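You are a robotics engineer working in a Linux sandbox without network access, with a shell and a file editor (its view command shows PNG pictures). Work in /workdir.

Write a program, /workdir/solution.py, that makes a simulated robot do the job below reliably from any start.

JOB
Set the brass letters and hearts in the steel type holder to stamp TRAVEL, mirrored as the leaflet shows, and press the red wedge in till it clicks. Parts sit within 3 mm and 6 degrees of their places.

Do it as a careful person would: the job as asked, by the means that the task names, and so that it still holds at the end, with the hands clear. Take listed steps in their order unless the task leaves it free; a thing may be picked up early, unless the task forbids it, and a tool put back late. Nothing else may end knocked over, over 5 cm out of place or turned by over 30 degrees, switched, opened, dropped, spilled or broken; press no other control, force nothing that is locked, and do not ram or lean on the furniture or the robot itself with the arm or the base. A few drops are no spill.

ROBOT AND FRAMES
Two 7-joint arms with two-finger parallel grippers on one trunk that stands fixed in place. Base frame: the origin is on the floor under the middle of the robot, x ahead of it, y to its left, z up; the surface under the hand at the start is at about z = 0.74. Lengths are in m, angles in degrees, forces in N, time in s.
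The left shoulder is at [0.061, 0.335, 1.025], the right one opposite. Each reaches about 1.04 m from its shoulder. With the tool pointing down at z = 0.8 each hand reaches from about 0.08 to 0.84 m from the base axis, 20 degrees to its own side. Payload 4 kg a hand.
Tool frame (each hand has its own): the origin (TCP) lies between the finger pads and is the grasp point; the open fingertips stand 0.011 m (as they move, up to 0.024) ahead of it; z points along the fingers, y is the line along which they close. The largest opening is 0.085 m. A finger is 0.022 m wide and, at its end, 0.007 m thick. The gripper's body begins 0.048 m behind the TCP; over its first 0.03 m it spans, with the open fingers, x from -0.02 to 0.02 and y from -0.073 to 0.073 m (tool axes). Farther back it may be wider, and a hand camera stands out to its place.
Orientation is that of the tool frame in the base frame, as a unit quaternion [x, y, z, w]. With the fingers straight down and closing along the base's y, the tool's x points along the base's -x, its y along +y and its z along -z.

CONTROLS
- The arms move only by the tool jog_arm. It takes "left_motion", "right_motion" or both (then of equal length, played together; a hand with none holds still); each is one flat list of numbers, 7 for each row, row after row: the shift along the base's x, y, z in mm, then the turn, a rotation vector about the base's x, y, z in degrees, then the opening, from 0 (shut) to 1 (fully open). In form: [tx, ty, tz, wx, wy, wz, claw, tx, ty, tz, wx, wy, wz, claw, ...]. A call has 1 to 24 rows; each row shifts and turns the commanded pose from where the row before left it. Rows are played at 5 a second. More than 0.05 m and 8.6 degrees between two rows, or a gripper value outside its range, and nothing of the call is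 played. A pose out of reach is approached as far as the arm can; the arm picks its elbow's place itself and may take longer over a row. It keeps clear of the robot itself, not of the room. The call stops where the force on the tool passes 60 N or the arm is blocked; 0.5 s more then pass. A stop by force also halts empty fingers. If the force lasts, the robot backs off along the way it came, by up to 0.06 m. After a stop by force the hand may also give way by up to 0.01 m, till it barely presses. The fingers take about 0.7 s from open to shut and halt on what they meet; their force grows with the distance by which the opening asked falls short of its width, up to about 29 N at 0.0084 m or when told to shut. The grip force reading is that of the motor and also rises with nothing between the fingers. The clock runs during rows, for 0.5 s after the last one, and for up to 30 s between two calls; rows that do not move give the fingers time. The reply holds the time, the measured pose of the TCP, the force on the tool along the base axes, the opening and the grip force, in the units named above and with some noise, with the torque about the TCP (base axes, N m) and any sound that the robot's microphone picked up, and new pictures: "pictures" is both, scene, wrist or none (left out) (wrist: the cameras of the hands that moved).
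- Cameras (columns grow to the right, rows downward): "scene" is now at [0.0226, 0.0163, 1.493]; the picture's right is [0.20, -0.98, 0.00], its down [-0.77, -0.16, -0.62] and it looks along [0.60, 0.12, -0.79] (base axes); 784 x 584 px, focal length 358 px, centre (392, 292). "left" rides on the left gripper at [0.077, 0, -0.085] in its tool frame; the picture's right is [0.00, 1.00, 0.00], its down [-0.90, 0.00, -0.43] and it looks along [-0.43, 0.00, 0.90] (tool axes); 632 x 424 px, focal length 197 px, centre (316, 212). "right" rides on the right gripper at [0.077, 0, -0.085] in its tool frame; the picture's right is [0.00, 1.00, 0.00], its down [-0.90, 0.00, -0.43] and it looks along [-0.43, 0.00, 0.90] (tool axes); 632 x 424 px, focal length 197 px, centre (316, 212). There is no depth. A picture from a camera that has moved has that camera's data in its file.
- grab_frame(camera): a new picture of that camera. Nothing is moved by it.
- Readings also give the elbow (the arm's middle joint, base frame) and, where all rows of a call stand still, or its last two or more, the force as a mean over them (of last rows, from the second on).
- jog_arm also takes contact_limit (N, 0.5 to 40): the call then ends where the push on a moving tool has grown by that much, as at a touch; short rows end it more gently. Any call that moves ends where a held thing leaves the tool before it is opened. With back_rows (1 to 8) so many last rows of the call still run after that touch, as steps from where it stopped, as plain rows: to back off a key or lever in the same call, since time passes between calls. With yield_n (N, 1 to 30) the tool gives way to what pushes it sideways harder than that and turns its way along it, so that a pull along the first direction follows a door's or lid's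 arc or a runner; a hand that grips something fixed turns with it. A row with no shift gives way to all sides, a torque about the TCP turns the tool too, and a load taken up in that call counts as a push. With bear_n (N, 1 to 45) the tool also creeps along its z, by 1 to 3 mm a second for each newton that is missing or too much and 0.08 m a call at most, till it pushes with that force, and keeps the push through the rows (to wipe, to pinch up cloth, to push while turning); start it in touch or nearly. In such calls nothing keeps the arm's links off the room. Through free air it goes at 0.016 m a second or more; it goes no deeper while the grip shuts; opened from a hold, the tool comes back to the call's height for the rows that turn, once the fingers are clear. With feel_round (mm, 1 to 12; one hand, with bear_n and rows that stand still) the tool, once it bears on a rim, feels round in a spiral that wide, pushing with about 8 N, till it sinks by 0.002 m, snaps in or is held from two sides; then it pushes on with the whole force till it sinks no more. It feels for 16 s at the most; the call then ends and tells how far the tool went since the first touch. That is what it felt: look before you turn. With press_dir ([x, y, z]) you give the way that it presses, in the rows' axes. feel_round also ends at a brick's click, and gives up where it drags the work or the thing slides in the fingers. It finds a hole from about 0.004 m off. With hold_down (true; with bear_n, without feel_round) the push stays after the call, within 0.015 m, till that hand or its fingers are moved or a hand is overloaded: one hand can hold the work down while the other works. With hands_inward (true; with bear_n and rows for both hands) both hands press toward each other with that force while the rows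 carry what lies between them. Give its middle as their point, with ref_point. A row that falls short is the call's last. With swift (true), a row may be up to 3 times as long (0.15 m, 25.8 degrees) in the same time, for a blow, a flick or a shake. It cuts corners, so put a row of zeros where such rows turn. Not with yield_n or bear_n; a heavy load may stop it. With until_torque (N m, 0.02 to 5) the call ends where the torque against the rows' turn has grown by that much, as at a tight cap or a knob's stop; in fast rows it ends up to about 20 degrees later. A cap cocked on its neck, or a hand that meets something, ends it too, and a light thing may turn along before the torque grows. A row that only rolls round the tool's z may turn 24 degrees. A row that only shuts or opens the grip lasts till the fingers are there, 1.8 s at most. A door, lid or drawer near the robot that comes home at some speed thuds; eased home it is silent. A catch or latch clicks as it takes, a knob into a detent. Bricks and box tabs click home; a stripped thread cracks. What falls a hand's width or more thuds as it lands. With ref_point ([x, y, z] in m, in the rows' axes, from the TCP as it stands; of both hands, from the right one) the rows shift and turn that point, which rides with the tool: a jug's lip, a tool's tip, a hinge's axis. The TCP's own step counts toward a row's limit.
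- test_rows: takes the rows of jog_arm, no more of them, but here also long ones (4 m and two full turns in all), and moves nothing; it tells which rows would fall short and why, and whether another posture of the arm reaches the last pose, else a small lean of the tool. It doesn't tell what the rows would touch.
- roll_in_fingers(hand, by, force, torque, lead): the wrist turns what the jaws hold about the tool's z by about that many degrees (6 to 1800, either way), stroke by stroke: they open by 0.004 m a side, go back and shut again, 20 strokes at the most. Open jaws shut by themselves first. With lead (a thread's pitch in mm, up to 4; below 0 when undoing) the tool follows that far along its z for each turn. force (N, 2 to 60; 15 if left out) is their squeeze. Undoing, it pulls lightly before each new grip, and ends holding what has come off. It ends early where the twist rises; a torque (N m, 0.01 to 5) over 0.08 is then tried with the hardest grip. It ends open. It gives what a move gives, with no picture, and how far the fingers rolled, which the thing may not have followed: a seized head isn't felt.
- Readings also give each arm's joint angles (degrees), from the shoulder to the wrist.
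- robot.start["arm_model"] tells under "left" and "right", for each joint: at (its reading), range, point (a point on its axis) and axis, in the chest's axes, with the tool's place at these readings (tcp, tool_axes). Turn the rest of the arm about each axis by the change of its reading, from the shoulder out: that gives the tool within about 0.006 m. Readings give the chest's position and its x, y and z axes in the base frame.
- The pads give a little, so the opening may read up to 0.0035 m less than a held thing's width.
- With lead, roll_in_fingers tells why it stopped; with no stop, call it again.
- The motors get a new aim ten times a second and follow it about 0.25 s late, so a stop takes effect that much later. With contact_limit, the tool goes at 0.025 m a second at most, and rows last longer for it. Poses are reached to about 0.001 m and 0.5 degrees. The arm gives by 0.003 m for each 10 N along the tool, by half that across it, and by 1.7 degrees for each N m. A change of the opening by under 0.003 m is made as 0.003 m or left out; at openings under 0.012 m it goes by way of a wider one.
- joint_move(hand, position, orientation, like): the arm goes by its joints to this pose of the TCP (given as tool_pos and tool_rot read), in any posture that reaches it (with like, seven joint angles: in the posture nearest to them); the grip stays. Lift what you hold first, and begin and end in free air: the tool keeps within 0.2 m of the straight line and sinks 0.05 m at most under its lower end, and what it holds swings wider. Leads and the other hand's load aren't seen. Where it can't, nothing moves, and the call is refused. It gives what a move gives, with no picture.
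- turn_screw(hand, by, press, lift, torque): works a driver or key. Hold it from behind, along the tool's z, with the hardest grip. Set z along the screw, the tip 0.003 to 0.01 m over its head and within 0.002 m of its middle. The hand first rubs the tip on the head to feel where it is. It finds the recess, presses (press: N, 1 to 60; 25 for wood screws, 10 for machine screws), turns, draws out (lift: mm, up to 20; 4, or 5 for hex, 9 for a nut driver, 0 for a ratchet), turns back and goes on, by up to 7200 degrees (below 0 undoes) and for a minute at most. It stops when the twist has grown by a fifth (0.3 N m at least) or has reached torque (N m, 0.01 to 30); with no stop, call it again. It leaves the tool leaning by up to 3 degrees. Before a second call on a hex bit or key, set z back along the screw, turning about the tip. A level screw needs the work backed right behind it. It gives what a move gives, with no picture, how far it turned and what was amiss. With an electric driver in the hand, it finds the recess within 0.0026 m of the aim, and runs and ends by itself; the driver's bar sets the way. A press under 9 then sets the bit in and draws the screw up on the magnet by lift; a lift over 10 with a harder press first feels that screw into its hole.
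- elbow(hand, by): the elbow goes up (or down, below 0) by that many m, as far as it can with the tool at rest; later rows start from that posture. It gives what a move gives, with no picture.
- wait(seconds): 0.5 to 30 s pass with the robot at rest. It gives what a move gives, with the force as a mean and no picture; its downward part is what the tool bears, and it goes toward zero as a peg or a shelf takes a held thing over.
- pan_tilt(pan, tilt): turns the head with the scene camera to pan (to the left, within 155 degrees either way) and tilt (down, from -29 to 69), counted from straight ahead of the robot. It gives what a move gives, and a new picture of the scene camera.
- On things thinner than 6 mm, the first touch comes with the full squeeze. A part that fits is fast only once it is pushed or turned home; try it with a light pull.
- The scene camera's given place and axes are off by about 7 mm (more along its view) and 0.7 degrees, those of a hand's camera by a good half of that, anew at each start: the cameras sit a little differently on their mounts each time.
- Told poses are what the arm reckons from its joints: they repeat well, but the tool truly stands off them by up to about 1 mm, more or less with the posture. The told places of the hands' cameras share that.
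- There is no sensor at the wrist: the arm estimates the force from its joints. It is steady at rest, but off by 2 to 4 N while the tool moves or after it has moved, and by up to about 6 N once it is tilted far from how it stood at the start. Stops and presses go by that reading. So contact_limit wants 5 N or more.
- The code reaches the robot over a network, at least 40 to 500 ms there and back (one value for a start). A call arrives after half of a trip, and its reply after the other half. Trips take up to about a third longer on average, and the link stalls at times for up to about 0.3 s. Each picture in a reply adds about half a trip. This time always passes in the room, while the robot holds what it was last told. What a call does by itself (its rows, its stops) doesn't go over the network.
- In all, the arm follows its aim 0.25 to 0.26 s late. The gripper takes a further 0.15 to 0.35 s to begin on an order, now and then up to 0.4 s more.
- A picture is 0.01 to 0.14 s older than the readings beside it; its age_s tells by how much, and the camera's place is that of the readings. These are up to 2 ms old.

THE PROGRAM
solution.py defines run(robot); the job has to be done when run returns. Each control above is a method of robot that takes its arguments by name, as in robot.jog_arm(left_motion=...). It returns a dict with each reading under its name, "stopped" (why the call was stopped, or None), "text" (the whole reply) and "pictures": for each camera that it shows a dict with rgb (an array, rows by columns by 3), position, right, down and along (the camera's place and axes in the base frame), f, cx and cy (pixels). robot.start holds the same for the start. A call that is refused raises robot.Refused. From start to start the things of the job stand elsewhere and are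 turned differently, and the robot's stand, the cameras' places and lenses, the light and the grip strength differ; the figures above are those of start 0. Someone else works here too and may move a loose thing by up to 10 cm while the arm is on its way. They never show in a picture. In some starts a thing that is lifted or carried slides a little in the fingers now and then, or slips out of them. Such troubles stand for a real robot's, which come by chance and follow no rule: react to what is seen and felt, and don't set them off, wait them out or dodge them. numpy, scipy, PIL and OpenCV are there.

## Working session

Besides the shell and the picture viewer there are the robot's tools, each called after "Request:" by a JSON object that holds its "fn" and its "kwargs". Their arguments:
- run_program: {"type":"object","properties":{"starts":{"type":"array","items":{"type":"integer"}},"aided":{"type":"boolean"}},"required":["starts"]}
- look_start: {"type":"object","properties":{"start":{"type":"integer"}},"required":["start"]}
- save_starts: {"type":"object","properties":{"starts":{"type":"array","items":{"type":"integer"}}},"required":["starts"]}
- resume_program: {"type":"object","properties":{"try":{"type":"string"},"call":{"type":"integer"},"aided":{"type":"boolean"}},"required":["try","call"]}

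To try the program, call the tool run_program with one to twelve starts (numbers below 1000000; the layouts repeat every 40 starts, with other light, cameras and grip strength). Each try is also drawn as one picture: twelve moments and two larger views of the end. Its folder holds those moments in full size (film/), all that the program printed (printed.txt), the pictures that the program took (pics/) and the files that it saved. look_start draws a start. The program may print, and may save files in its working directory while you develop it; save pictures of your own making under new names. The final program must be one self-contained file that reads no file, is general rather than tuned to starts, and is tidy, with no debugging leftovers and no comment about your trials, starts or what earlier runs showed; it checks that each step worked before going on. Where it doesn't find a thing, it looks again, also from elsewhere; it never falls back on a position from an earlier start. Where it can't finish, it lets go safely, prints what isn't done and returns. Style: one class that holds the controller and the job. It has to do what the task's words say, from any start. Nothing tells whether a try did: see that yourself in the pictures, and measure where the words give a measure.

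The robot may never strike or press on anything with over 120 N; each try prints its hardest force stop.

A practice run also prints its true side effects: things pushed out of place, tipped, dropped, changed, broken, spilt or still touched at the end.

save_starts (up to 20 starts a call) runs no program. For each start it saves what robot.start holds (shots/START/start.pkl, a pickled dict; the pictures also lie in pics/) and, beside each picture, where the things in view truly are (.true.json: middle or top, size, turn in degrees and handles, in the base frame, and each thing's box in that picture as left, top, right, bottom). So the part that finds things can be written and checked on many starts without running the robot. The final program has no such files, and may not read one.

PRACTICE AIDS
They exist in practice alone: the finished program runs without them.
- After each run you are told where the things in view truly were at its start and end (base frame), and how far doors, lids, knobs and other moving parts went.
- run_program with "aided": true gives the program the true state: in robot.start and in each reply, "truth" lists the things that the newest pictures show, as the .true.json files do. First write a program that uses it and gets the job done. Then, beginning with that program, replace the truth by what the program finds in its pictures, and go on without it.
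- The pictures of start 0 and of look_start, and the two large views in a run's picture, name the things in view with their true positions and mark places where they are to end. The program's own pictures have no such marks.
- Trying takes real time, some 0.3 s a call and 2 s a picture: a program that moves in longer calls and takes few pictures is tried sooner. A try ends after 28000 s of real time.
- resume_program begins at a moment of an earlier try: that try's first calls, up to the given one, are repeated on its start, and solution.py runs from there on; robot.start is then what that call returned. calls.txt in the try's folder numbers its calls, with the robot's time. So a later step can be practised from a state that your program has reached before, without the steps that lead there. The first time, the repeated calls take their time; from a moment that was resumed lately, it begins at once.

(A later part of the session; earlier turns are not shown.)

```bash
cd /workdir && ls runs/053_start456/pics | grep png | wc -l && ls runs/053_start456/pics | grep png | tr '\n' ' ' | cut -c1-3000; echo; grep -v "jog_arm\|grab_frame\|test_rows" runs/053_start456/calls.txt | tr '\n' ';' | cut -c1-3000; echo; cat runs/053_start456/pics/$(ls runs/053_start456/pics | grep json | tail -1)
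```

```text
204
000_left.png 000_right.png 000_scene.png 004_scene.png 011_right.png 014_right.png 016_right.png 018_right.png 021_right.png 024_right.png 027_right.png 029_right.png 035_left.png 037_left.png 040_left.png 042_left.png 046_left.png 050_left.png 057_right.png 062_left.png 077_left.png 090_left.png 092_left.png 109_left.png 111_left.png 126_left.png 138_left.png 141_left.png 155_left.png 167_left.png 170_left.png 183_left.png 194_left.png 196_left.png 207_left.png 218_left.png 222_right.png 233_right.png 255_right.png 257_right.png 259_right.png 262_right.png 279_right.png 282_right.png 296_right.png 307_right.png 309_right.png 324_right.png 326_right.png 333_right.png 342_right.png 344_right.png 346_right.png 348_right.png 350_right.png 352_right.png 354_right.png 357_right.png 359_right.png 376_right.png 378_right.png 380_right.png 382_right.png 384_right.png 386_right.png 401_right.png 404_right.png 406_right.png 408_right.png 411_right.png 414_right.png 423_right.png 433_right.png 435_right.png 437_right.png 439_right.png 441_right.png 443_right.png 445_right.png 448_right.png 452_right.png 465_right.png 467_right.png 469_right.png 471_right.png 473_right.png 476_right.png 486_right.png 502_right.png 505_right.png 507_right.png 509_right.png 511_right.png 513_right.png 515_right.png 518_right.png 521_right.png 536_right.png 538_right.png 540_right.png 542_right.png 544_right.png 546_right.png 557_right.png 564_right.png 566_right.png 568_right.png 570_right.png 572_right.png 574_right.png 576_right.png 579_right.png 583_right.png 596_right.png 598_right.png 600_right.png 602_right.png 604_right.png 607_right.png 621_right.png 640_right.png 642_right.png 644_right.png 646_right.png 648_right.png 651_right.png 653_right.png 655_right.png 658_right.png 674_right.png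 676_right.png 678_right.png 681_right.png 683_right.png 686_right.png 697_right.png 709_right.png 711_right.png 713_right.png 715_right.png 718_right.png 720_right.png 722_right.png 724_right.png 727_right.png 737_right.png 739_right.png 741_right.png 743_right.png 745_right.png 749_right.png 759_right.png 768_right.png 770_right.png 772_right.png 774_right.png 776_right.png 778_right.png 780_right.png 782_right.png 786_right.png 799_right.png 801_right.png 803_right.png 805_right.png 807_right.png 810_right.png 819_right.png 829_right.png 831_right.png 833_right.png 835_right.png 837_right.png 839_right.png 841_right.png 843_right.png 846_right.png 862_right.png 864_right.png 866_right.png 869_right.png 871_right.png 874_right.png 887_right.png 896_right.png 898_right.png 900_right.png 902_right.png 904_right.png 906_right.png 908_right.png 910_right.png 914_right.png 926_right.png 928_right.png 930_right.png 932_right.png 934_right.png 937_right.png 950_right.png 970_right.png 972_right.png 985_right.png 987_right.png 

24 55.0 s elbow;

{"position": [0.5669, -0.0373, 0.9403], "right": [0.0038, -1.0, 0.0018], "down": [-0.9044, -0.0027, 0.4267], "along": [-0.4267, -0.0032, -0.9044], "f": 196.8, "cx": 316.0, "cy": 212.0, "age_s": 0.042}
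```

```bash
cd /workdir && cat > mont.py <<'E'
# mont.py RUN n n n ... : montage of pictures
import sys,glob,cv2,numpy as np
d=glob.glob('runs/'+sys.argv[1]+'*')[0]
tiles=[]
for n in sys.argv[2:]:
    f=glob.glob(f'{d}/pics/{int(n):03d}_*.png')[0]
    im=cv2.resize(cv2.imread(f),(632,424))[:300,60:572].copy()
    cv2.putText(im,n,(5,290),0,.6,(0,255,255),2); tiles.append(im)
while len(tiles)%3: tiles.append(tiles[0]*0)
cv2.imwrite('tmp/mont.png',np.vstack([np.hstack(tiles[i:i+3]) for i in range(0,len(tiles),3)]))
E
python mont.py 053_start456 282 296 307 324 333 342 359 376 401 423 433 452 465 486 502
```

```text
(no output)
```

View /workdir/tmp/mont.png

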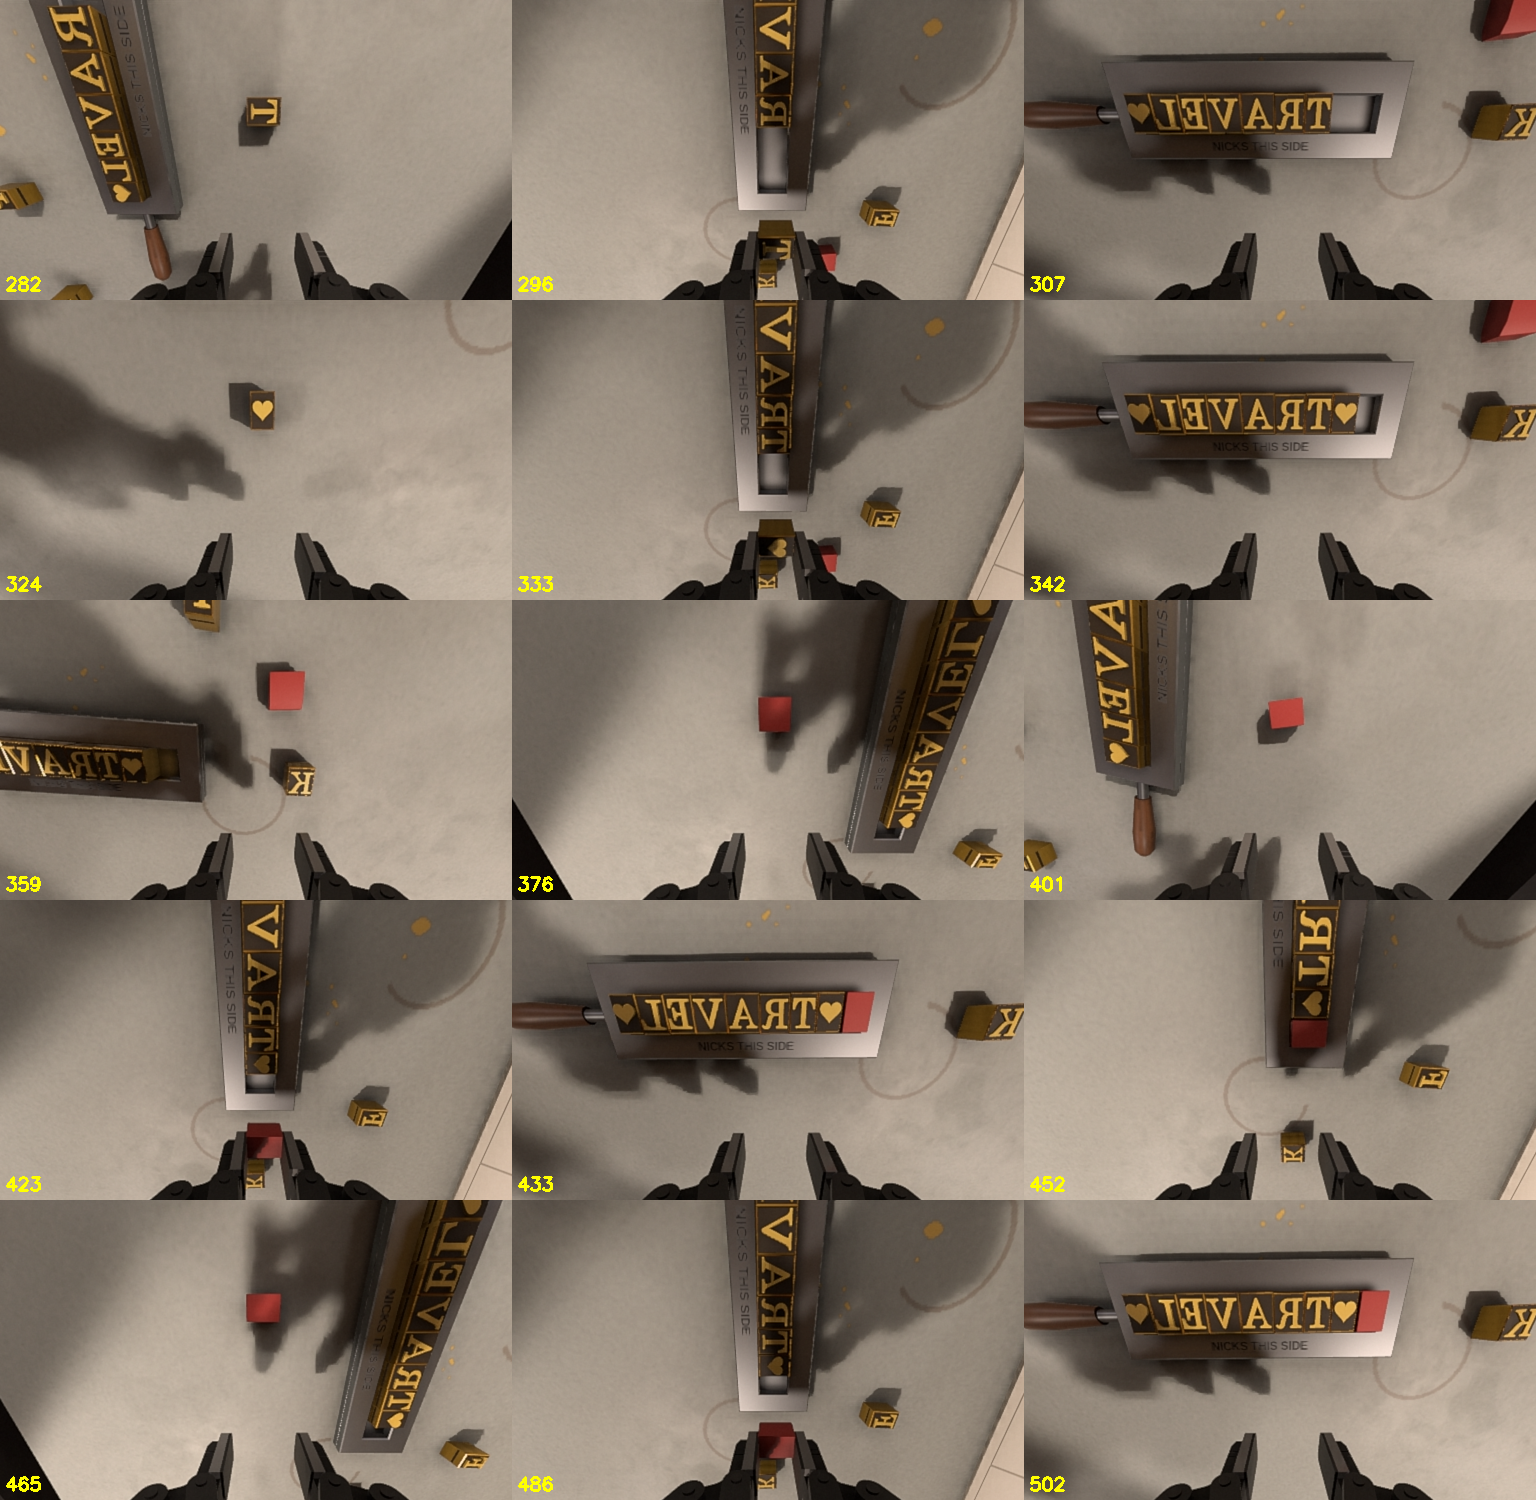

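```bash
cd /workdir && cat src/10_head.py src/20_types.py && sed -n 1,330p src/50_plan.py
```

```text
"""Sets the brass type for TRAVEL in the steel holder and locks it with the red wedge.

Lengths are in metres and angles in degrees. A pose is a pair (position, rotation matrix) in the base frame.
A part's own axes: x along the line of type (away from the handle), y from its nick to its back, z out of its face.
The holder has the axes of a part that is set in it, and its origin on the table under the middle of the channel.
"""
import contextlib
import itertools
from types import SimpleNamespace

import cv2
import numpy as np
from scipy import ndimage
from scipy.optimize import least_squares, minimize
from scipy.spatial.transform import Rotation

MM = 0.001
UP = np.array([0.0, 0.0, 1.0])
CORNERS = np.array(list(itertools.product((-0.5, 0.5), repeat=3)))

HANDS = ("left", "right")
POINTING_DOWN = np.diag([-1.0, 1.0, -1.0])
ELBOW_UP = (0, 20, 0, 85, 0, 80)  # joint angles of an arm that is not twisted
FULL_GAP = 85 * MM
FINGER_REACH = 23.5 * MM
SHUT_REACH = 24.3 * MM
FINGER_HALF_WIDTH = 11 * MM
CAMERA_MOUNT = np.array([77.0, 0.0, -85.0]) * MM
CAMERA_AXES = np.array([[0.0, -0.902, -0.431], [1.0, 0.0, 0.0], [0.0, -0.431, 0.902]])
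# The hand as spheres (x, y, z, radius in mm, tool axes), mirrored in y. A finger's y counts from its pad.
FINGER = [(x, y, z, 0) for x in (-11, -5.5, 0, 5.5, 11) for y, z in ((0, 23.5), (7, 23.5), (0, 12), (8, 13))]
FINGER += [(x, y, z, 0) for x in (-13, 0, 13) for y, z in ((12, 10), (18, 0))]
FINGER += [(-6, 9, -2, 8), (6, 9, -2, 8), (0, 20, -24, 16)]
PALM = [(0, 42, -52, 26), (0, 0, -90, 42), (0, 0, -150, 45), (0, 0, -230, 52), (0, 0, -310, 60), (82, 22, -97, 21)]
FREE_ROWS = 232  # the rows of a hand's picture in which the gripper never shows
BRASS = 0.2  # the levels of brassiness and redness at which a part begins
RED = 0.17
FACE_MARKING = 0.6  # the marking that tells a type's face from its plain sides
RAYS = np.array([(np.cos(angle), np.sin(angle)) for angle in np.radians(np.arange(0, 360, 9))])
MAP_HALF = (0.6, 0.8)
CRUISE = 85 * MM  # the height of the TCP over the table on its way
HOLDER_CLARITY = 0.095
MOST_MOVES = 80
DETOUR = 7  # the cost of setting a part down on its way

TABLE = 0.74
HOLDER_SIZE = np.array([187.5, 57.5, 18.2]) * MM
HANDLE_SIZE = np.array([77.0, 20.0, 19.0]) * MM
CHANNEL_MOUTH = np.array([157.8, 23.8]) * MM
CHANNEL_LENGTH = 156 * MM
CHANNEL_FLOOR = 8 * MM
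TYPE_DEPTH = 22 * MM
TYPE_HEIGHT = 23 * MM
WEDGE_SIZE = np.array([16.0, 22.0, 21.0]) * MM
WEDGE_TIP = 12.3 * MM
WEDGE_TAPER = 5 * MM

# The line as the leaflet shows it, from the handle's end on.
LINE = ("heart", "L", "E", "V", "A", "R", "T", "heart")

# Each type: its width in mm, and the outlines of its mirrored sign in tenths of a mm from the middle of its face.
TYPES = {
    "heart": (15.3, "-46,52 -58,42 -62,32 -62,12 -50,-6 0,-54 54,0 62,14 62,32 50,48 34,54 14,50 0,34 -22,54"),
    "L": (16.7, "-12,81 -16,75 -14,69 8,65 14,58 12,-62 4,-67 -18,-67 -36,-62 -48,-46 -54,-26 -66,-22 -70,-25 "
                "-66,-78 -64,-81 66,-81 70,-71 46,-63 42,-57 42,56 48,65 66,68 68,78 66,81"),
    "E": (16.6, "-54,80 -59,40 -55,32 -45,34 -37,55 -25,65 15,66 13,7 -8,7 -18,16 -26,35 -35,33 -35,-32 -23,-32 "
                "-21,-19 -13,-8 13,-6 16,-53 14,-63 6,-68 -29,-66 -37,-62 -47,-49 -55,-26 -67,-23 -69,-33 -65,-78 "
                "-60,-81 66,-80 69,-77 66,-69 49,-65 42,-57 41,38 44,63 65,68 68,78 65,81"),
    "V": (20.3, "-86,80 -88,72 -72,64 -60,54 -6,-78 -2,-82 6,-80 14,-68 66,60 72,66 84,68 88,78 84,82 16,82 12,78 "
                "16,68 30,66 34,58 0,-26 -8,-36 -42,52 -36,64 -18,70 -18,78 -22,82"),
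    "A": (20.2, "-4,81 -64,-58 -72,-65 -84,-66 -86,-77 -82,-80 -18,-80 -16,-70 -34,-61 -32,-49 -24,-28 18,-26 34,-28 "
                "40,-46 40,-58 32,-65 18,-69 20,-80 82,-81 86,-70 68,-62 56,-48 10,71 2,81 / 4,38 12,30 26,-12 "
                "24,-14 -16,-11"),
    "R": (18.3, "-38,70 -52,52 -52,30 -48,18 -24,-2 -32,-6 -40,-16 -54,-58 -60,-62 -74,-58 -78,-68 -60,-80 -36,-78 "
                "-24,-62 -18,-26 -12,-14 2,-6 22,-6 26,-10 24,-56 8,-68 8,-76 32,-78 76,-78 78,-68 74,-64 60,-62 "
                "52,-56 52,54 58,66 74,68 78,78 -12,80 / 22,68 26,66 26,8 2,6 -12,12 -20,18 -24,30 -20,56 -12,64 "
                "-2,68"),
    "T": (16.2, "-62,80 -67,46 -65,24 -53,26 -43,54 -34,62 -22,68 -13,64 -14,-56 -20,-64 -42,-68 -45,-78 -34,-82 "
                "41,-80 44,-78 41,-68 20,-66 13,-58 12,64 14,68 27,66 38,60 51,38 54,24 62,22 67,26 63,78 53,82"),
    "F": (15.6, "-58,80 -64,36 -56,32 -48,36 -42,54 -34,62 -20,68 6,68 10,64 10,8 8,4 -16,6 -30,34 -38,32 -40,28 "
                "-40,-34 -36,-40 -28,-38 -26,-24 -16,-12 -10,-8 10,-10 10,-60 0,-66 -18,-68 -20,-78 -16,-82 62,-80 "
                "64,-74 60,-68 42,-66 38,-58 36,56 42,64 62,70 64,78 58,82"),
    "K": (19.6, "-76,80 -78,71 -56,59 -14,8 -32,-7 -60,-55 -66,-63 -80,-68 -84,-77 -80,-80 -18,-81 -14,-71 -28,-67 "
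                "-32,-61 -10,-22 4,-8 26,-5 30,-7 30,-56 24,-65 10,-71 10,-78 12,-81 82,-81 84,-73 80,-68 66,-67 "
                "58,-60 56,52 62,64 80,67 84,77 80,81 10,78 12,68 20,67 30,60 30,10 20,7 2,13 -30,50 -30,62 -16,69 "
                "-18,81"),
    "P": (15.9, "-46,71 -57,59 -63,41 -66,37 -66,30 -55,0 -32,-16 10,-20 13,-24 13,-59 4,-65 -11,-65 -15,-77 -10,-81 "
                "63,-79 65,-69 46,-63 42,-55 40,28 44,61 63,67 65,77 59,81 -19,81 / -11,67 2,67 13,63 15,2 11,-4 "
                "-13,-4 -23,0 -32,16 -36,26 -32,49 -25,61"),
    "Y": (19.8, "-82,80 -85,72 -64,62 -56,54 -16,-19 -17,-58 -23,-64 -44,-67 -47,-70 -46,-79 39,-80 39,-67 23,-66 "
                "13,-59 12,-21 59,58 68,66 83,70 85,78 82,81 12,81 10,72 27,67 29,61 0,10 -10,0 -39,54 -39,60 -34,66 "
                "-20,71 -20,78 -28,81"),
}

    # ---------------------------------------------------------------- room for the hand

    def box_of(self, part):
        """A part as a box: (centre, axes, size)."""
        if part.axes is None:
            return part.centre, np.eye(3), np.array([28, 28, 24]) * MM
        return part.centre, part.axes, part.size

    def holder_boxes(self):
        if self.holder is None:
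            return []
        origin, axes = self.holder
        handle = np.array([-HOLDER_SIZE[0] - HANDLE_SIZE[0], 0, HANDLE_SIZE[2]]) / 2
        return [(origin + UP * HOLDER_SIZE[2] / 2, axes, HOLDER_SIZE), (origin + axes @ handle, axes, HANDLE_SIZE)]

    def boxes(self, but=None, only_known=False):
        parts = self.known() if only_known else self.parts
        return [self.box_of(part) for part in parts if part is not but] + self.holder_boxes()

    @staticmethod
    def beyond(points, box):
        """How far points lie outside a box; below 0 inside it."""
        centre, axes, size = box
        excess = np.abs((points - centre) @ axes) - size / 2
        return np.linalg.norm(np.maximum(excess, 0), axis=-1) + np.minimum(excess.max(-1), 0)

    def over_holder(self, point, margin=5 * MM):
        return any(self.beyond(self.over(point, HOLDER_SIZE[2] / 2), box) < margin for box in self.holder_boxes())

    def crowding(self, pose, gap, boxes):
        """A cost for how near the hand comes to the table and the boxes."""
        spheres = np.array(FINGER + PALM) * MM
        spheres[:len(FINGER), 1] += gap / 2
        spheres = np.vstack([spheres, spheres * (1, -1, 1, 1)])
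        points, radii = pose[0] + spheres[:, :3] @ pose[1].T, spheres[:, 3]
        room = [(points[:, 2] - radii).min() - self.table] + [(self.beyond(points, box) - radii).min() for box in boxes]
        return np.sum((np.maximum(3 * MM - np.array(room), 0) / (1.3 * MM)) ** 2)

    def burden(self, hand, pose):
        """A cost for how awkward a pose is, and how far it takes the hand into what may be tall things."""
        strain = self.strain(hand, pose)
        return strain + 12 * np.log1p(self.intrusion(pose) / (30 * MM)) if np.isfinite(strain) else strain

    def intrusion(self, pose):
        """How deep the hand dips into the room that tall things may fill, summed over its spheres."""
        spheres = np.array(PALM + [(0, 16, 12, 14)]) * MM
        spheres = np.unique(np.vstack([spheres, spheres * (1, -1, 1, 1)]), axis=0)
        around = np.array([(1, 0, -0.5), (-1, 0, -0.5), (0, 1, -0.5), (0, -1, -0.5)])[:, None] * spheres[:, 3:]
        points = pose[0] + spheres[:, :3] @ pose[1].T + around
        depth = self.height_at(points) - np.maximum(points[..., 2] - self.table, 60 * MM)
        return np.maximum(depth, 0).max(0).sum()

    # ---------------------------------------------------------------- getting about

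    def park(self, hand):
        """Takes a hand up and out to its own side."""
        if hand not in self.parked:
            side = np.sign(self.arms[hand].shoulder[1])
            position, axes = self.aim[hand]
            back = np.clip(position, (0.0, -0.3, self.table + 0.2), (0.45, 0.3, np.inf))
            self.follow(hand, [self.raised(self.aim[hand], CRUISE), (back, self.tool_axes(self.yaw_and_lean(axes)[0])),
                               (self.over((0.33, 0.52 * side), 0.26), self.tool_axes(70 * side))])
            self.lift_elbow(hand)
            if self.twisted(hand) and self.pose(hand)[0][2] > self.table + 0.15:
                self.untwist(hand)
            self.parked.add(hand)

    def untwist(self, hand):
        """Gives an arm its plain posture, if it finds a way there."""
        with contextlib.suppress(self.robot.Refused):
            self.state = self.robot.joint_move(
                hand=hand, position=self.state[f"{hand}_tool_pos"], orientation=self.state[f"{hand}_tool_rot"],
                like=[*ELBOW_UP, float(self.wrap(self.wrist_roll(hand, self.pose(hand))))])
            self.aim[hand] = self.pose(hand)

    def twisted(self, hand):
        """Whether the shoulder has swung so far round that it may run into its stop."""
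        swing, lift = self.state[f"{hand}_joint angles"][:2]
        return abs(swing) > 130 or lift < -30

    def route(self, hand, waypoints):
        poses, start, roll = [], self.aim[hand], self.wrist_roll(hand, self.aim[hand])
        for goal in waypoints:
            if np.linalg.norm(goal[0] - start[0]) > 0.2 * MM or self.angle_between(goal[1], start[1]) > 0.2:
                poses += self.turning_line(hand, start, goal, roll, 30 * MM if self.held else 45 * MM)
                roll = self.wrap(self.wrist_roll(hand, goal))
            start = goal
        return poses

    def follow(self, hand, waypoints, **options):
        """Goes through the waypoints. It tries again where turning the wrist back or lifting an elbow may help."""
        for _ in range(3):
            if self.play(hand, self.route(hand, waypoints), **options):
                return True
            roll = self.state[f"{hand}_joint angles"][6]
            if self.state["stopped"] or abs(roll) < 170 and not any([self.lift_elbow(other) for other in HANDS]):
                break
            position, axes = self.raised(self.aim[hand], CRUISE)
            self.move(hand, (position, axes))
            if abs(roll) >= 170:
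                self.move(hand, (position, self.turn(UP, 100 * np.sign(roll) * self.arms[hand].sense) @ axes))
            waypoints = waypoints[-2:]
        return False

    def travel(self, hand, goal, **options):
        """Takes a hand to a pose over the tops of the parts, round or over what may be tall."""
        for other in HANDS:
            if other != hand or self.twisted(hand):
                self.park(other)
        self.parked.discard(hand)
        routes = []
        for height, cost in ((CRUISE, 0), (0.17, 30 * MM)):
            first, last = self.raised(self.aim[hand], height), self.raised(goal, height)
            open_ground = np.array([np.clip(min(first[0][0], last[0][0]) - 0.08, 0.4, 0.55),
                                    np.clip(last[0][1], -0.15, 0.15), self.table + max(height, 0.11)])
            routes += [([first, last, goal], cost),
                       ([first, (open_ground, first[1]), (open_ground, last[1]), last, goal], cost + 10 * MM)]
        costs = [cost + max(map(self.intrusion, self.route(hand, route)), default=0) for route, cost in routes]
        arrived = self.follow(hand, routes[np.argmin(costs)][0], rest=2, **options)
        if not arrived and not self.dropped():
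            self.unreached.append((hand, goal))
        return arrived

    def settle(self, hand, pose):
        """Takes out what is left of the error after a move."""
        for _ in range(3):
            miss = pose[0] - self.pose(hand)[0]
            if np.linalg.norm(miss[:2]) < 0.3 * MM:
                return
            self.play(hand, [(self.aim[hand][0] + miss, pose[1])], rest=1)

    # ---------------------------------------------------------------- looking

    def viewpoint(self, hand, points, eyes, near, turning=True):
        """The easiest pose, like the pose near, with the camera at one of the eyes and all the points in view."""
        outward = self.unit((np.mean(points, 0) - self.arms[hand].shoulder) * (1, 1, 0))
        attitudes = [near[1]]
        if turning:
            attitudes += [self.tool_axes(yaw, lean * np.cross(outward, UP))
                          for yaw in range(0, 360, 15) for lean in (0, 10, 20, 32)]
        best, least = None, np.inf
        for axes in attitudes:
            for eye, cost in eyes:
                position = eye - axes @ CAMERA_MOUNT
                local = (points - eye) @ axes @ CAMERA_AXES
                slopes = local[:, :2] / np.maximum(local[:, 2:], 1e-3)
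                cost += self.angle_between(axes, near[1]) / 60 + self.apart(position, near[0]) / 0.15
                cost += 8 * (1 + axes[2, 2])
                low = position[2] + FINGER_REACH * axes[2, 2] < self.table + 48 * MM
                if cost < least and not low and np.all((slopes > (-1.4, -0.93)) & (slopes < (1.4, 0.04))):
                    depth = self.intrusion((position, axes))
                    cost += self.strain(hand, (position, axes)) + depth / (4 * MM)
                    if cost < least and depth < 20 * MM:
                        best, least = (position, axes), cost
        return best

    def look(self, hand, points, eyes, near=None, turning=True):
        """A picture of the points from one of the eyes, or None. What it shows of the parts is noted."""
        for _ in range(3):
            pose = self.viewpoint(hand, points, eyes, near or self.aim[hand], turning)
            if pose is None or self.dropped():
                break
            if self.travel(hand, pose, gap=None if self.held else 40 * MM):
                self.lift_elbow(hand)
                return self.snapshot(hand)
        return None

    def snapshot(self, camera):
        return self.develop(camera, self.robot.grab_frame(camera=camera)["pictures"][camera])

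    def eyes_over(self, hand, point, heights=(0.165, 0.19, 0.22)):
        """Places for the camera above a point, each with a cost. After each setback they lie somewhere else."""
        point = point + 0.02 * min(self.setbacks, 3) * self.turn(UP, 137 * self.setbacks)[:, 0]
        inward = self.unit((self.arms[hand].shoulder - point) * (1, 1, 0))
        return [(self.over(point, height) + back * self.turn(UP, aside) @ inward,
                 back / 0.05 + abs(aside) / 50 + (height - heights[0]) / 0.03)
                for back, aside in [(0, 0), *itertools.product((0.04, 0.08, 0.13), (0, 60, -60))] for height in heights]

    def look_at(self, hand, point, eyes=None, near=None):
        view = self.look(hand, point + CORNERS * 36 * MM, eyes or self.eyes_over(hand, point), near)
        if view:
            self.note_parts(view)
        return view

    def hand_for(self, point):
        """The hand to look at a point with: the one that is out already, unless the other is much better placed."""
        spans = {hand: self.apart(point, self.arms[hand].shoulder) for hand in HANDS}
        return min(HANDS, key=lambda hand: spans[hand] + 0.12 * (hand in self.parked or spans[hand] > 0.72))

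    def shows(self, view, part):
        """Whether a picture has the colour of a part at its place."""
        patch = self.lattice((part.centre, np.eye(3)), (7 * MM, 7 * MM), MM)
        return self.flatten(view, self.colour_of(view, part.kind), patch).mean() > 0.2

    def plain(self, view, point):
        """Whether a hand's picture would show a part at this point well."""
        return self.readable(view, point) and self.in_sight(view, point + CORNERS * 26 * MM).all()

    def same_place(self, old, new):
        if old.axes is None:
            return self.apart(old.centre, new.centre) < 22 * MM
        return np.linalg.norm(old.centre - new.centre) < 13 * MM

    def note(self, parts):
        """Puts newly seen parts on the list, in place of what was there."""
        self.parts = parts + [old for old in self.parts if not any(self.same_place(old, new) for new in parts)]
        self.map_heights()

    def read_loose(self, view):
        """The types that a hand's picture shows upright on the job's table."""
        places = [part.centre for part in self.parts if part.kind != "wedge" and not self.over_holder(part.centre)]
        return [part for part in self.read_types(view, places)
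                if self.on_table(part.centre) and not self.over_holder(part.centre)]

    def note_parts(self, view):
        """Brings the list of parts and leads up to date with a hand's picture."""
        view.read = self.read_loose(view)
        self.note(view.read)
        self.parts = [part for part in self.parts if part.placed or not self.plain(view, part.centre)
                      or part.axes is not None and self.shows(view, part)]
        for lead in self.spot_parts(view):
            if self.plain(view, lead.centre):
                self.parts = [old for old in self.parts
                              if old.axes is not None or self.apart(old.centre, lead.centre) > 15 * MM] + [lead]
        self.unsearched = [spot for spot in self.unsearched if not self.plain(view, spot)]

    def survey(self):
        """With the arms out of the way, notes the leads that the scene picture gives."""
        for hand in HANDS:
            self.park(hand)
        self.scene = self.snapshot("scene")
        self.mark_bare(self.scene)
        return self.read_scene()

    def read_scene(self):
        leads = self.spot_parts(self.scene)
        self.parts += [lead for lead in leads if not self.over_holder(lead.centre, 12 * MM)
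                       and all(self.apart(lead.centre, part.centre) > 22 * MM for part in self.parts)]
        self.bound_heights()
        return leads + [part for part in self.parts if part.axes is not None]

    def feel_table(self, hand):
        """Checks the table's height with the shut fingertips. Another height counts once two touches agree on it."""
        heights = [self.table]
        for spot in self.free_spots(self.holder[0]):
            above = (spot + UP * (SHUT_REACH + 14 * MM), self.tool_axes(self.yaw_and_lean(self.aim[hand][1])[0]))
            if self.travel(hand, above, gap=0.0):
                self.shift(hand, -28 * MM * UP, step=2 * MM, contact_limit=6)
                felt = self.pose(hand)[0][2] - SHUT_REACH if self.state["stopped"] else np.nan
                self.shift(hand, 30 * MM * UP)
                for height in heights:
                    if abs(height - felt) < 1.5 * MM:
                        self.table = height
                        return
                heights.append(felt)

    def match_scale(self, view):
        """Moves a camera's mount along its view to where the signs in a picture have their true size."""
        def legibility(mount):
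            self.place_camera(view, mount)
            return sum(part.match - 0.85 for part in self.read_loose(view))

        mounts = [np.array([0.0, 0.0, along, 0.0, 0.0, 0.0]) for along in (0, -9, 9, -18, 18, -27, 27)]
        self.mount[view.camera] = max(mounts, key=legibility)
        self.place_camera(view, self.mount[view.camera])

    def calibrate(self, hand):
        """Finds how a hand's camera sits on its mount, from views of the same types with the wrist turned round."""
        easy = np.array([0.5, 0.3 * self.arms[hand].shoulder[1], 0.0])
        loose = [part.centre for part in self.parts if part.kind != "wedge" and not self.over_holder(part.centre)]
        views, trusted = [], self.known()
        for target in sorted(loose, key=lambda point: self.apart(point, easy))[:5]:
            yaw = self.yaw_and_lean(self.aim[hand][1])[0]
            sense = self.arms[hand].sense * (1 if self.state[f"{hand}_joint angles"][6] > 0 else -1)
            for turn, aside, height in ((0, 0, 0.165), (90, 0.07, 0.165), (180, 0, 0.23), (180, -0.07, 0.165),
                                        (270, 0, 0.165)):
                near = (target, self.tool_axes(yaw + sense * turn))
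                view = self.look_at(hand, target, self.eyes_over(hand, target + aside * near[1][:, 1], (height,)), near)
                if view and not views:
                    self.match_scale(view)
                    self.note_parts(view)
                if view and view.read:
                    views.append(view)
                    target = min((part.centre for part in view.read), key=lambda point: self.apart(point, target))
                elif turn == 0:
                    break
            if len(views) >= 4 and self.solve_mount(hand, views):
                self.calibrated.add(hand)
                self.parts = [part for part in self.parts if part.axes is None or any(part is old for old in trusted)]
                for view in views:
                    self.place_camera(view, self.mount[hand])
                    self.note_parts(view)
                return
        raise RuntimeError(f"the {hand} camera could not be checked")

    def solve_mount(self, hand, views):
        """Sets the mount that makes the views agree on the places of the types. Tells whether there is one."""
        marks, tracks = [], []
        for view in views:
            self.place_camera(view, self.mount[hand])
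            for part in view.read:
                face = part.centre + UP * TYPE_HEIGHT / 2
                same = [index for index, (kind, place) in enumerate(marks)
                        if kind == part.kind and self.apart(place, face) < 28 * MM]
                marks += [] if same else [(part.kind, face)]
                tracks.append((view, self.project(view, face), same[0] if same else len(marks) - 1))

        def misfit(unknowns):
            errors = []
            for view, pixel, index in tracks:
                self.place_camera(view, unknowns[:6])
                errors += [*(self.cast(view, pixel, marks[index][1][2]) - marks[index][1])[:2] / MM
                           - unknowns[6 + 2 * index:8 + 2 * index]]
            return np.concatenate([errors, unknowns[:6] * (0.03, 0.03, 0.03, 0.4, 0.4, 0.4)])

        fit = least_squares(misfit, np.append(self.mount[hand], np.zeros(2 * len(marks))), loss="soft_l1", f_scale=0.4)
        sound = len(tracks) - len(marks) >= 5 and np.percentile(np.abs(fit.fun[:-6]), 85) < 0.6
        if sound:
            self.mount[hand] = fit.x[:6]
        return sound

    def ready(self, hand):
        """The hand, once its camera has been checked."""
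        if not self.calibrated:
            self.feel_table(hand)
        if hand not in self.calibrated:
            self.calibrate(hand)
        return hand
```

```bash
cd /workdir && sed -n 330,669p src/50_plan.py
```

```text
    # ---------------------------------------------------------------- finding the holder and the parts

    def move_holder(self, pose):
        """Notes a new pose of the holder, which takes along what is in it."""
        for part in self.known():
            if self.over_holder(part.centre, 0):
                part.centre, part.axes = self.compose(pose, self.relative(self.holder, (part.centre, part.axes)))
        self.holder = pose
        self.map_heights()

    def view_holder(self, hand, guess, reach, heights=(0.165, 0.21, 0.25)):
        """Looks at the whole holder and notes its pose. Gives the picture, or None if the holder isn't there."""
        for _ in range(3):
            points = guess[0] + UP * HOLDER_SIZE[2] + (CORNERS * (HOLDER_SIZE + 2 * reach) * (1, 1, 0)) @ guess[1].T
            eyes = [(eye + along * guess[1][:, 0], cost) for along in (-0.02, 0, 0.02)
                    for eye, cost in self.eyes_over(hand, guess[0], heights)]
            view = self.look(hand, points, eyes)
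            pose, clarity = self.fit_holder(view, guess, (0.1, reach)) if view else (None, 0)
            if clarity < HOLDER_CLARITY:
                break
            if clarity < 1.7 * HOLDER_CLARITY:  # so faint a fit may have taken an edge of the channel for an outer one
                pose = self.fit_holder(view, pose, (0.1, 30 * MM))[0]
            if np.all(np.abs(self.relative(guess, pose)[0]) < reach - MM):
                self.move_holder(pose)
                return view
            guess = pose
        return None

    def find_holder(self):
        """Finds the holder in the scene picture, and then from close by."""
        first = self.holder is None
        for attempt in range(4):
            if attempt:
                self.turn_head(attempt)
            leads = self.survey()
            for guess in self.spot_holders(leads):
                if first:
                    self.holder = guess
                    self.bound_heights()
                view = self.view_holder(self.ready(self.hand_for(guess[0])), guess, 30 * MM)
                if view and first:
                    self.align_scene(leads)
                if view:
                    return view
        raise RuntimeError("the holder was not found")

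    def align_scene(self, leads):
        """Shifts the scene camera so that its leads meet the types seen from close by, and reads its picture anew."""
        self.parts = self.known()
        offsets = [part.centre - lead.centre for part in self.parts for lead in leads
                   if lead.axes is None and self.apart(part.centre, lead.centre) < 30 * MM]
        self.mount["scene"][:3] = np.median(offsets + [np.zeros(3)], 0) @ self.scene.axes / MM
        self.place_camera(self.scene, self.mount["scene"])
        self.read_scene()

    def turn_head(self, attempt):
        pan, tilt = self.robot.start["head pan, tilt"]
        self.state = self.robot.pan_tilt(pan=pan + 12 * (-1) ** attempt * (attempt % 3), tilt=min(tilt + 4, 65))

    def in_line(self):
        """The known parts in the channel, from the handle on, each with its pose in the holder."""
        placed = [(part, *self.relative(self.holder, (part.centre, part.axes))) for part in self.known()]
        inside = [entry for entry in placed if np.all(np.abs(entry[1][:2]) < CHANNEL_MOUTH / 2)]
        return sorted(inside, key=lambda entry: entry[1][0])

    def strays(self, but):
        """The known parts in the channel, but one, that don't belong where they are."""
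        return [part for part, _, _ in self.in_line() if not part.placed and part is not but]

    def place_of(self, index):
        """The pose in the holder of the part with this number, the wedge being the last."""
        sizes = [self.size_of(kind) for kind in (LINE + ("wedge",))[:index + 1]]
        along = sum(size[0] for size in sizes) - sizes[-1][0] / 2 - CHANNEL_LENGTH / 2
        return np.array([along, 0.0, CHANNEL_FLOOR + sizes[-1][2] / 2]), np.eye(3)

    def read_channel(self, view):
        """Reads the types in the channel and counts those that stand right, from the handle on."""
        plane = (self.holder[0] + UP * (CHANNEL_FLOOR + TYPE_HEIGHT), self.holder[1])
        self.parts = [part for part in self.parts if part.axes is None
                      or not (self.over_holder(part.centre, 0) and self.plain(view, part.centre))]
        self.note(self.read_plane(view, plane, (CHANNEL_LENGTH / 2, 4 * MM)))
        self.note_parts(view)
        self.count = 0
        for index, (part, centre, axes) in enumerate(self.in_line()):
            part.placed = (index == self.count < len(LINE) and part.kind == LINE[index] and not part.askew
                           and self.angle_between(axes, np.eye(3)) < 12 and abs(centre[1]) < 3.5 * MM)
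            self.count += part.placed

    def read_line(self, hand):
        """Looks at the holder and reads the line; once more from higher up if something in it stays unread."""
        for heights in ((0.165, 0.21, 0.25), (0.2, 0.24)):
            view = self.view_holder(hand, self.holder, 10 * MM, heights) or self.find_holder()
            self.read_channel(view)
            if not any(part.kind is None and self.over_holder(part.centre) for part in self.parts):
                break
        return view

    def examine(self, lead, kind):
        """Looks at a lead from above and, unless that settles it, from four sides to see how it lies."""
        self.examined.append((kind == "wedge", lead.centre))
        hand, centre = self.ready(self.hand_for(lead.centre)), lead.centre
        on_holder = self.over_holder(centre, 0)
        fallen = kind in self.last_seen and self.apart(centre, self.last_seen[kind]) < 0.3
        views = [self.read_line(hand) if on_holder else self.look_at(hand, centre)]
        square = self.heading(self.holder[1][:, 0])
        if views[0] is None:
            return
        if not on_holder and (outline := self.outline(views[0], kind, centre)):
            box = self.fit_lying([outline], kind, centre)
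            centre, square = box.centre, self.heading(box.axes[:, np.abs(box.axes[2]).argmin()])
            if box.match < (-4 if fallen else -2.2):
                return
        elif not fallen:
            return
        for turn in (45, 135, 225, 315, 0, 90, 180, 270):
            settled = any(self.apart(part.centre, centre) < 8 * MM for part in self.loose())
            if settled or kind != self.wanted() or turn == 45 and not self.leads_near(centre, 30 * MM):
                return
            eyes = [(self.over(centre, height) + span * self.turn(UP, square + turn)[:, 0], cost)
                    for span, height, cost in ((0.13, 0.16, 0), (0.1, 0.16, 1), (0.12, 0.2, 2), (0.07, 0.17, 4))]
            if len(views) < 5:
                views += filter(None, [self.look_at(hand, centre, eyes)])
        outlines = [] if on_holder else list(filter(None, (self.outline(view, kind, centre) for view in views)))
        part = self.fit_part(outlines, kind, centre)
        if fallen and (part is None or self.over_holder(part.centre)):
            part = self.carve(views, kind, centre)
        if part and (kind == "wedge" or part.askew or fallen and part.axes[2, 2] < 0.5):
            self.note([part])

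    def leads_near(self, point, distance):
        return [part for part in self.parts if part.axes is None and self.apart(part.centre, point) < distance]

    def known(self):
        return [part for part in self.parts if part.axes is not None]

    def best_lead(self, kind, expected, attempt):
        """The lead of a kind's colour that is nearest to where it is expected, and that this attempt hasn't tried."""
        red = kind == "wedge"
        tried = [point for was_red, point in self.examined if was_red == red]
        leads = [lead for lead in self.leads_near(self.holder[0], 0.45 + 0.05 * attempt)
                 if (lead.kind == "wedge") == red
                 and sum(self.apart(lead.centre, point) < 18 * MM for point in tried) <= attempt]
        return min(leads, default=None,
                   key=lambda lead: self.apart(lead.centre, expected) + self.height_at(lead.centre[None])[0])

    def loose(self):
        """The known parts that don't yet stand in their places."""
        return [part for part in self.known() if not part.placed]

    def wanted(self):
        return (LINE + ("wedge",))[self.count]

    def find(self, kind):
        """A loose part of this kind, after a search for all of them that the line needs; None if it needs none now."""
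        for attempt in range(4):
            if attempt:
                self.setbacks += 1
                self.turn_head(attempt)
                self.survey()
            expected = self.over(self.last_seen.get(kind, self.holder[0]), TYPE_HEIGHT / 2)
            radius = 0.1 * attempt + 0.13 * (kind in self.last_seen)
            spots = self.lattice((expected, np.eye(3)), (radius, radius), 0.04).reshape(-1, 3)
            self.unsearched = [spot for spot in spots[self.height_at(spots) < 60 * MM]
                               if self.apart(spot, expected) < radius and self.on_table(spot)]
            for _ in range(30):
                if kind != self.wanted():
                    return None
                loose = [part for part in self.loose() if part.kind == kind]
                if loose and (attempt > 1 or len(loose) >= LINE[self.count:].count(kind)):
                    return min(loose, key=lambda part: (not self.over_holder(part.centre),
                                                        self.apart(part.centre, self.holder[0])))
                lead = self.best_lead(kind, expected, attempt)
                self.unsearched.sort(key=lambda spot: self.apart(spot, expected))
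                if lead and (not self.unsearched or self.apart(lead.centre, expected) < radius + 0.1):
                    self.examine(lead, kind)
                elif self.unsearched:
                    spot = self.unsearched.pop(0)
                    self.look_at(self.ready(self.hand_for(spot)), spot)
                else:
                    break
        raise RuntimeError(f"the {kind} was not found")

    def confirm(self, part, plan):
        """The part as the hand that is to take it sees it just before, or None if it isn't as it was."""
        self.ready(plan.hand)
        self.last_seen[part.kind] = part.centre
        view = self.look_at(plan.hand, part.centre, near=plan.pose)
        if view is None:
            return None
        self.parts = [other for other in self.parts if not self.same_place(other, part)]
        seen = []
        if part.askew:
            seen = [part] if self.shows(view, part) else []
        elif part.match > 0:
            face = (part.centre + part.axes[:, 2] * TYPE_HEIGHT / 2, part.axes)
            seen = [again for again in self.read_plane(view, face, (10 * MM, 10 * MM)) if again.kind == part.kind]
        elif outline := self.outline(view, part.kind, part.centre):
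            again = self.fit_outline([outline], part.kind, (part.centre, part.axes))
            shift = self.apart(again.centre, part.centre)
            if again.match > -1.2 and shift < 4 * MM:
                seen = [again]
            elif shift < 7 * MM and part.axes[2, 2] < 0.98:
                seen = [part]
        if not seen:
            return self.note_parts(view)
        self.note(seen[:1])
        return seen[0]

    # ---------------------------------------------------------------- planning a move

    def free_spots(self, near, but=None):
        """Places on the table with room all round that both hands reach well, the best first."""
        points = self.lattice((np.array([0.5, 0.0, self.table]), np.eye(3)), (0.12, 0.24), 0.02).reshape(-1, 3)
        room = np.minimum(np.min([self.beyond(points, box) for box in self.boxes(but)], 0), 0.08)
        edge = self.height_at(points, ndimage.maximum_filter(self.heights, 11))
        brink = np.array([not self.on_table(point - (0.13, 0, 0)) for point in points])
        cost = (((0.08 - room) / 0.02) ** 2 + edge / 0.05 + 3 * brink + np.abs(points[:, 1]) / 0.1
                + np.abs(points[:, 0] - 0.48) / 0.1 + np.linalg.norm((points - near)[:, :2], axis=1) / 0.3)
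        spots = []
        for point in points[np.argsort(cost)]:
            if len(spots) < 3 and all(self.apart(point, other) > 0.06 for other in spots):
                spots.append(point)
        return spots

    def grip_on(self, part, hand, closing, tilt, tip, boxes):
        """A grip with the fingertips' middle at tip, leaned about the line along which the fingers close."""
        axes = self.turn(closing, tilt) @ np.array([np.cross(closing, -UP), closing, -UP]).T
        pose = (tip - FINGER_REACH * axes[:, 2], axes)
        width = np.abs(closing @ part.axes) @ part.size
        grip = SimpleNamespace(part=part, hand=hand, pose=pose, width=width, cost=self.burden(hand, pose), goal=None,
                               seat=self.seat_of(part, pose), opening=width + 13 * MM, detour=False)
        if np.isfinite(grip.cost):
            cost, grip.opening = min((self.crowding(pose, width + play * MM, boxes) + extra, width + play * MM)
                                     for play, extra in ((13, 0), (9, 0.5), (6, 2)))
            grip.cost += cost + 0.5 * self.crowding(pose, width - 6 * MM, boxes) + 0.5 * (hand in self.parked)
        return grip

    def seat_of(self, part, pose):
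        """The pose that a part has in the hand once the fingers have shut on it and squared it."""
        centre, axes = self.relative(pose, (part.centre, part.axes))
        across = axes[:, np.abs(axes[1]).argmax()]
        return centre * (1, 0, 1), Rotation.from_rotvec(np.cross(across, (0, np.sign(across[1]), 0))).as_matrix() @ axes

    def tool_for(self, seat, pose):
        """The tool's pose that brings a part with this seat in the hand to a pose."""
        axes = pose[1] @ seat[1].T
        return pose[0] - axes @ seat[0], axes

    def plan(self, part, hands=HANDS):
        """The best next move for a part: into the holder, or else to a free spot, nearer to upright if it can be."""
        boxes = [box for box in self.boxes(part) if self.apart(box[0], part.centre) < 0.35]
        height = np.abs(part.axes[2]) @ part.size
        level = [self.unit(axis * (1, 1, 0)) for axis in part.axes.T if abs(axis[2]) < 0.8]
        closings = [sign * axis for axis in level for sign in (1, -1)]
        plans = []
        if part.axes[2, 2] > 0.98 and not part.askew and part.kind == self.wanted() and not self.strays(part):
            plans = self.insertions(part, hands, closings, height, boxes)
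        elif part.axes[2, 2] < 0.98:
            plans = self.tippings(part, hands, closings, height, boxes)
        best, detour = self.cheapest(plans), DETOUR * (1 + self.detours)
        if best is None or best.cost > detour:
            removal = self.cheapest(self.removals(part, hands, closings, height, boxes))
            if removal and (best is None or removal.cost + detour < best.cost):
                best, removal.detour = removal, not part.askew
        return best

    @staticmethod
    def cheapest(plans):
        return min((plan for plan in plans if plan.cost < 80), key=lambda plan: plan.cost, default=None)

    def insertions(self, part, hands, closings, height, boxes):
        grips = []
        place = self.compose(self.holder, self.place_of(self.count))
        forward = self.unit(part.axes[:, 0] * (1, 1, 0))
        for hand, closing, tilt in itertools.product(hands, closings, (0, 6, -6, 12, -12, 18, -18)):
            if abs(closing @ part.axes[:, 1]) > 0.9:
                # The fingers stay above the rim, and flush with the side that meets the line.
                backward_lean = max(0.0, self.turn(closing, tilt)[:, 2] @ -forward)
                offset = FINGER_HALF_WIDTH - part.size[0] / 2 + MM + 8 * MM * backward_lean
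                rise = HOLDER_SIZE[2] - CHANNEL_FLOOR + 1.5 * MM + FINGER_HALF_WIDTH * abs(np.sin(np.radians(tilt)))
                tip = part.centre + offset * forward + (rise - height / 2) * UP
                grips.append(self.grip_on(part, hand, closing, tilt, tip, boxes))
                pose = self.tool_for(grips[-1].seat, place)
                grips[-1].cost += self.burden(hand, pose) + abs(tilt) / 8
        return grips

    @staticmethod
    def resting(part, spot, axes):
        """The pose of a part that rests on a spot of the table with these axes."""
        return spot + UP * (np.abs(axes[2]) @ part.size / 2 + 4 * MM * part.askew), axes

    def with_goal(self, grips, goals):
        """Gives each of the best grips its best goal: a free spot, with one of the attitudes goals(grip)."""
        grips = sorted((grip for grip in grips if np.isfinite(grip.cost)), key=lambda grip: grip.cost)[:8]
        if grips:
            spots, boxes = self.free_spots(grips[0].part.centre, grips[0].part), self.boxes(grips[0].part)
        for grip in grips:
            least = np.inf
            for rank, spot in enumerate(spots):
                for axes in goals(grip):
                    goal = self.resting(grip.part, spot, axes)
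                    pose = self.tool_for(grip.seat, goal)
                    cost = rank / 2 + self.burden(grip.hand, pose) + self.angle_between(pose[1], grip.pose[1]) / 180
                    if cost < least and (cost := cost + self.crowding(pose, grip.opening, boxes)) < least:
                        least, grip.goal = cost, goal
            grip.cost += least
        return grips

    def tippings(self, part, hands, closings, height, boxes):
        grips = []
        for hand, closing, tilt in itertools.product(hands, closings, (55, -55, 35, -35)):
            roll = self.turn(closing, -90 * np.sign(tilt))
            if (roll @ part.axes)[2, 2] > part.axes[2, 2] + 0.5:
                rise = max(2.5 * MM + FINGER_HALF_WIDTH * abs(np.sin(np.radians(tilt))) - height / 2, 0)
                tip = part.centre + rise * UP + 1.5 * MM * roll[2]
                grips.append(self.grip_on(part, hand, closing, tilt, tip, boxes))
                grips[-1].rolled = roll @ grips[-1].pose[1] @ grips[-1].seat[1]
        return self.with_goal(grips, lambda grip: [self.turn(UP, yaw) @ grip.rolled for yaw in range(0, 360, 20)])

    def removals(self, part, hands, closings, height, boxes):
        grips = []
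        if part.askew:  # its box may reach well above it, so the fingers go to the foot
            depths = [(height + 0.5 * MM, 0), (height - 2 * MM, 6), (height - 5 * MM, 14)]
        else:
            depths = [(11.5 * MM, 0), (7 * MM, 2), (4.5 * MM, 5)]
        for hand, square, skew, tilt, offset, (depth, cost) in itertools.product(
                hands, closings, (0, 24, -24), (0, 12, -12, 25, -25, 38, -38, 52, -52), (0, 5, -5, 9, -9), depths):
            closing = self.turn(UP, skew) @ square
            rise = height / 2 - depth + 0.7 * FINGER_HALF_WIDTH * abs(np.sin(np.radians(tilt)))
            grips.append(self.grip_on(part, hand, closing, tilt,
                                      part.centre + offset * MM * np.cross(closing, UP) + rise * UP, boxes))
            grips[-1].cost += cost + abs(skew) / 3 + (tilt / 16) ** 2 + (offset / 6) ** 2
            grips[-1].cost += part.askew * grips[-1].width / (4 * MM)
        if abs(part.axes[2, 2]) > 0.9:
            turn = self.heading(self.holder[1][:, 1]) - self.heading(part.axes[:, 1])
        else:
            turn = 90 - self.heading(part.axes[:, 2])
        return self.with_goal(grips, lambda grip: [self.turn(UP, turn + half) @ grip.pose[1] @ grip.seat[1]
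                                                   for half in (0, 180)])
```

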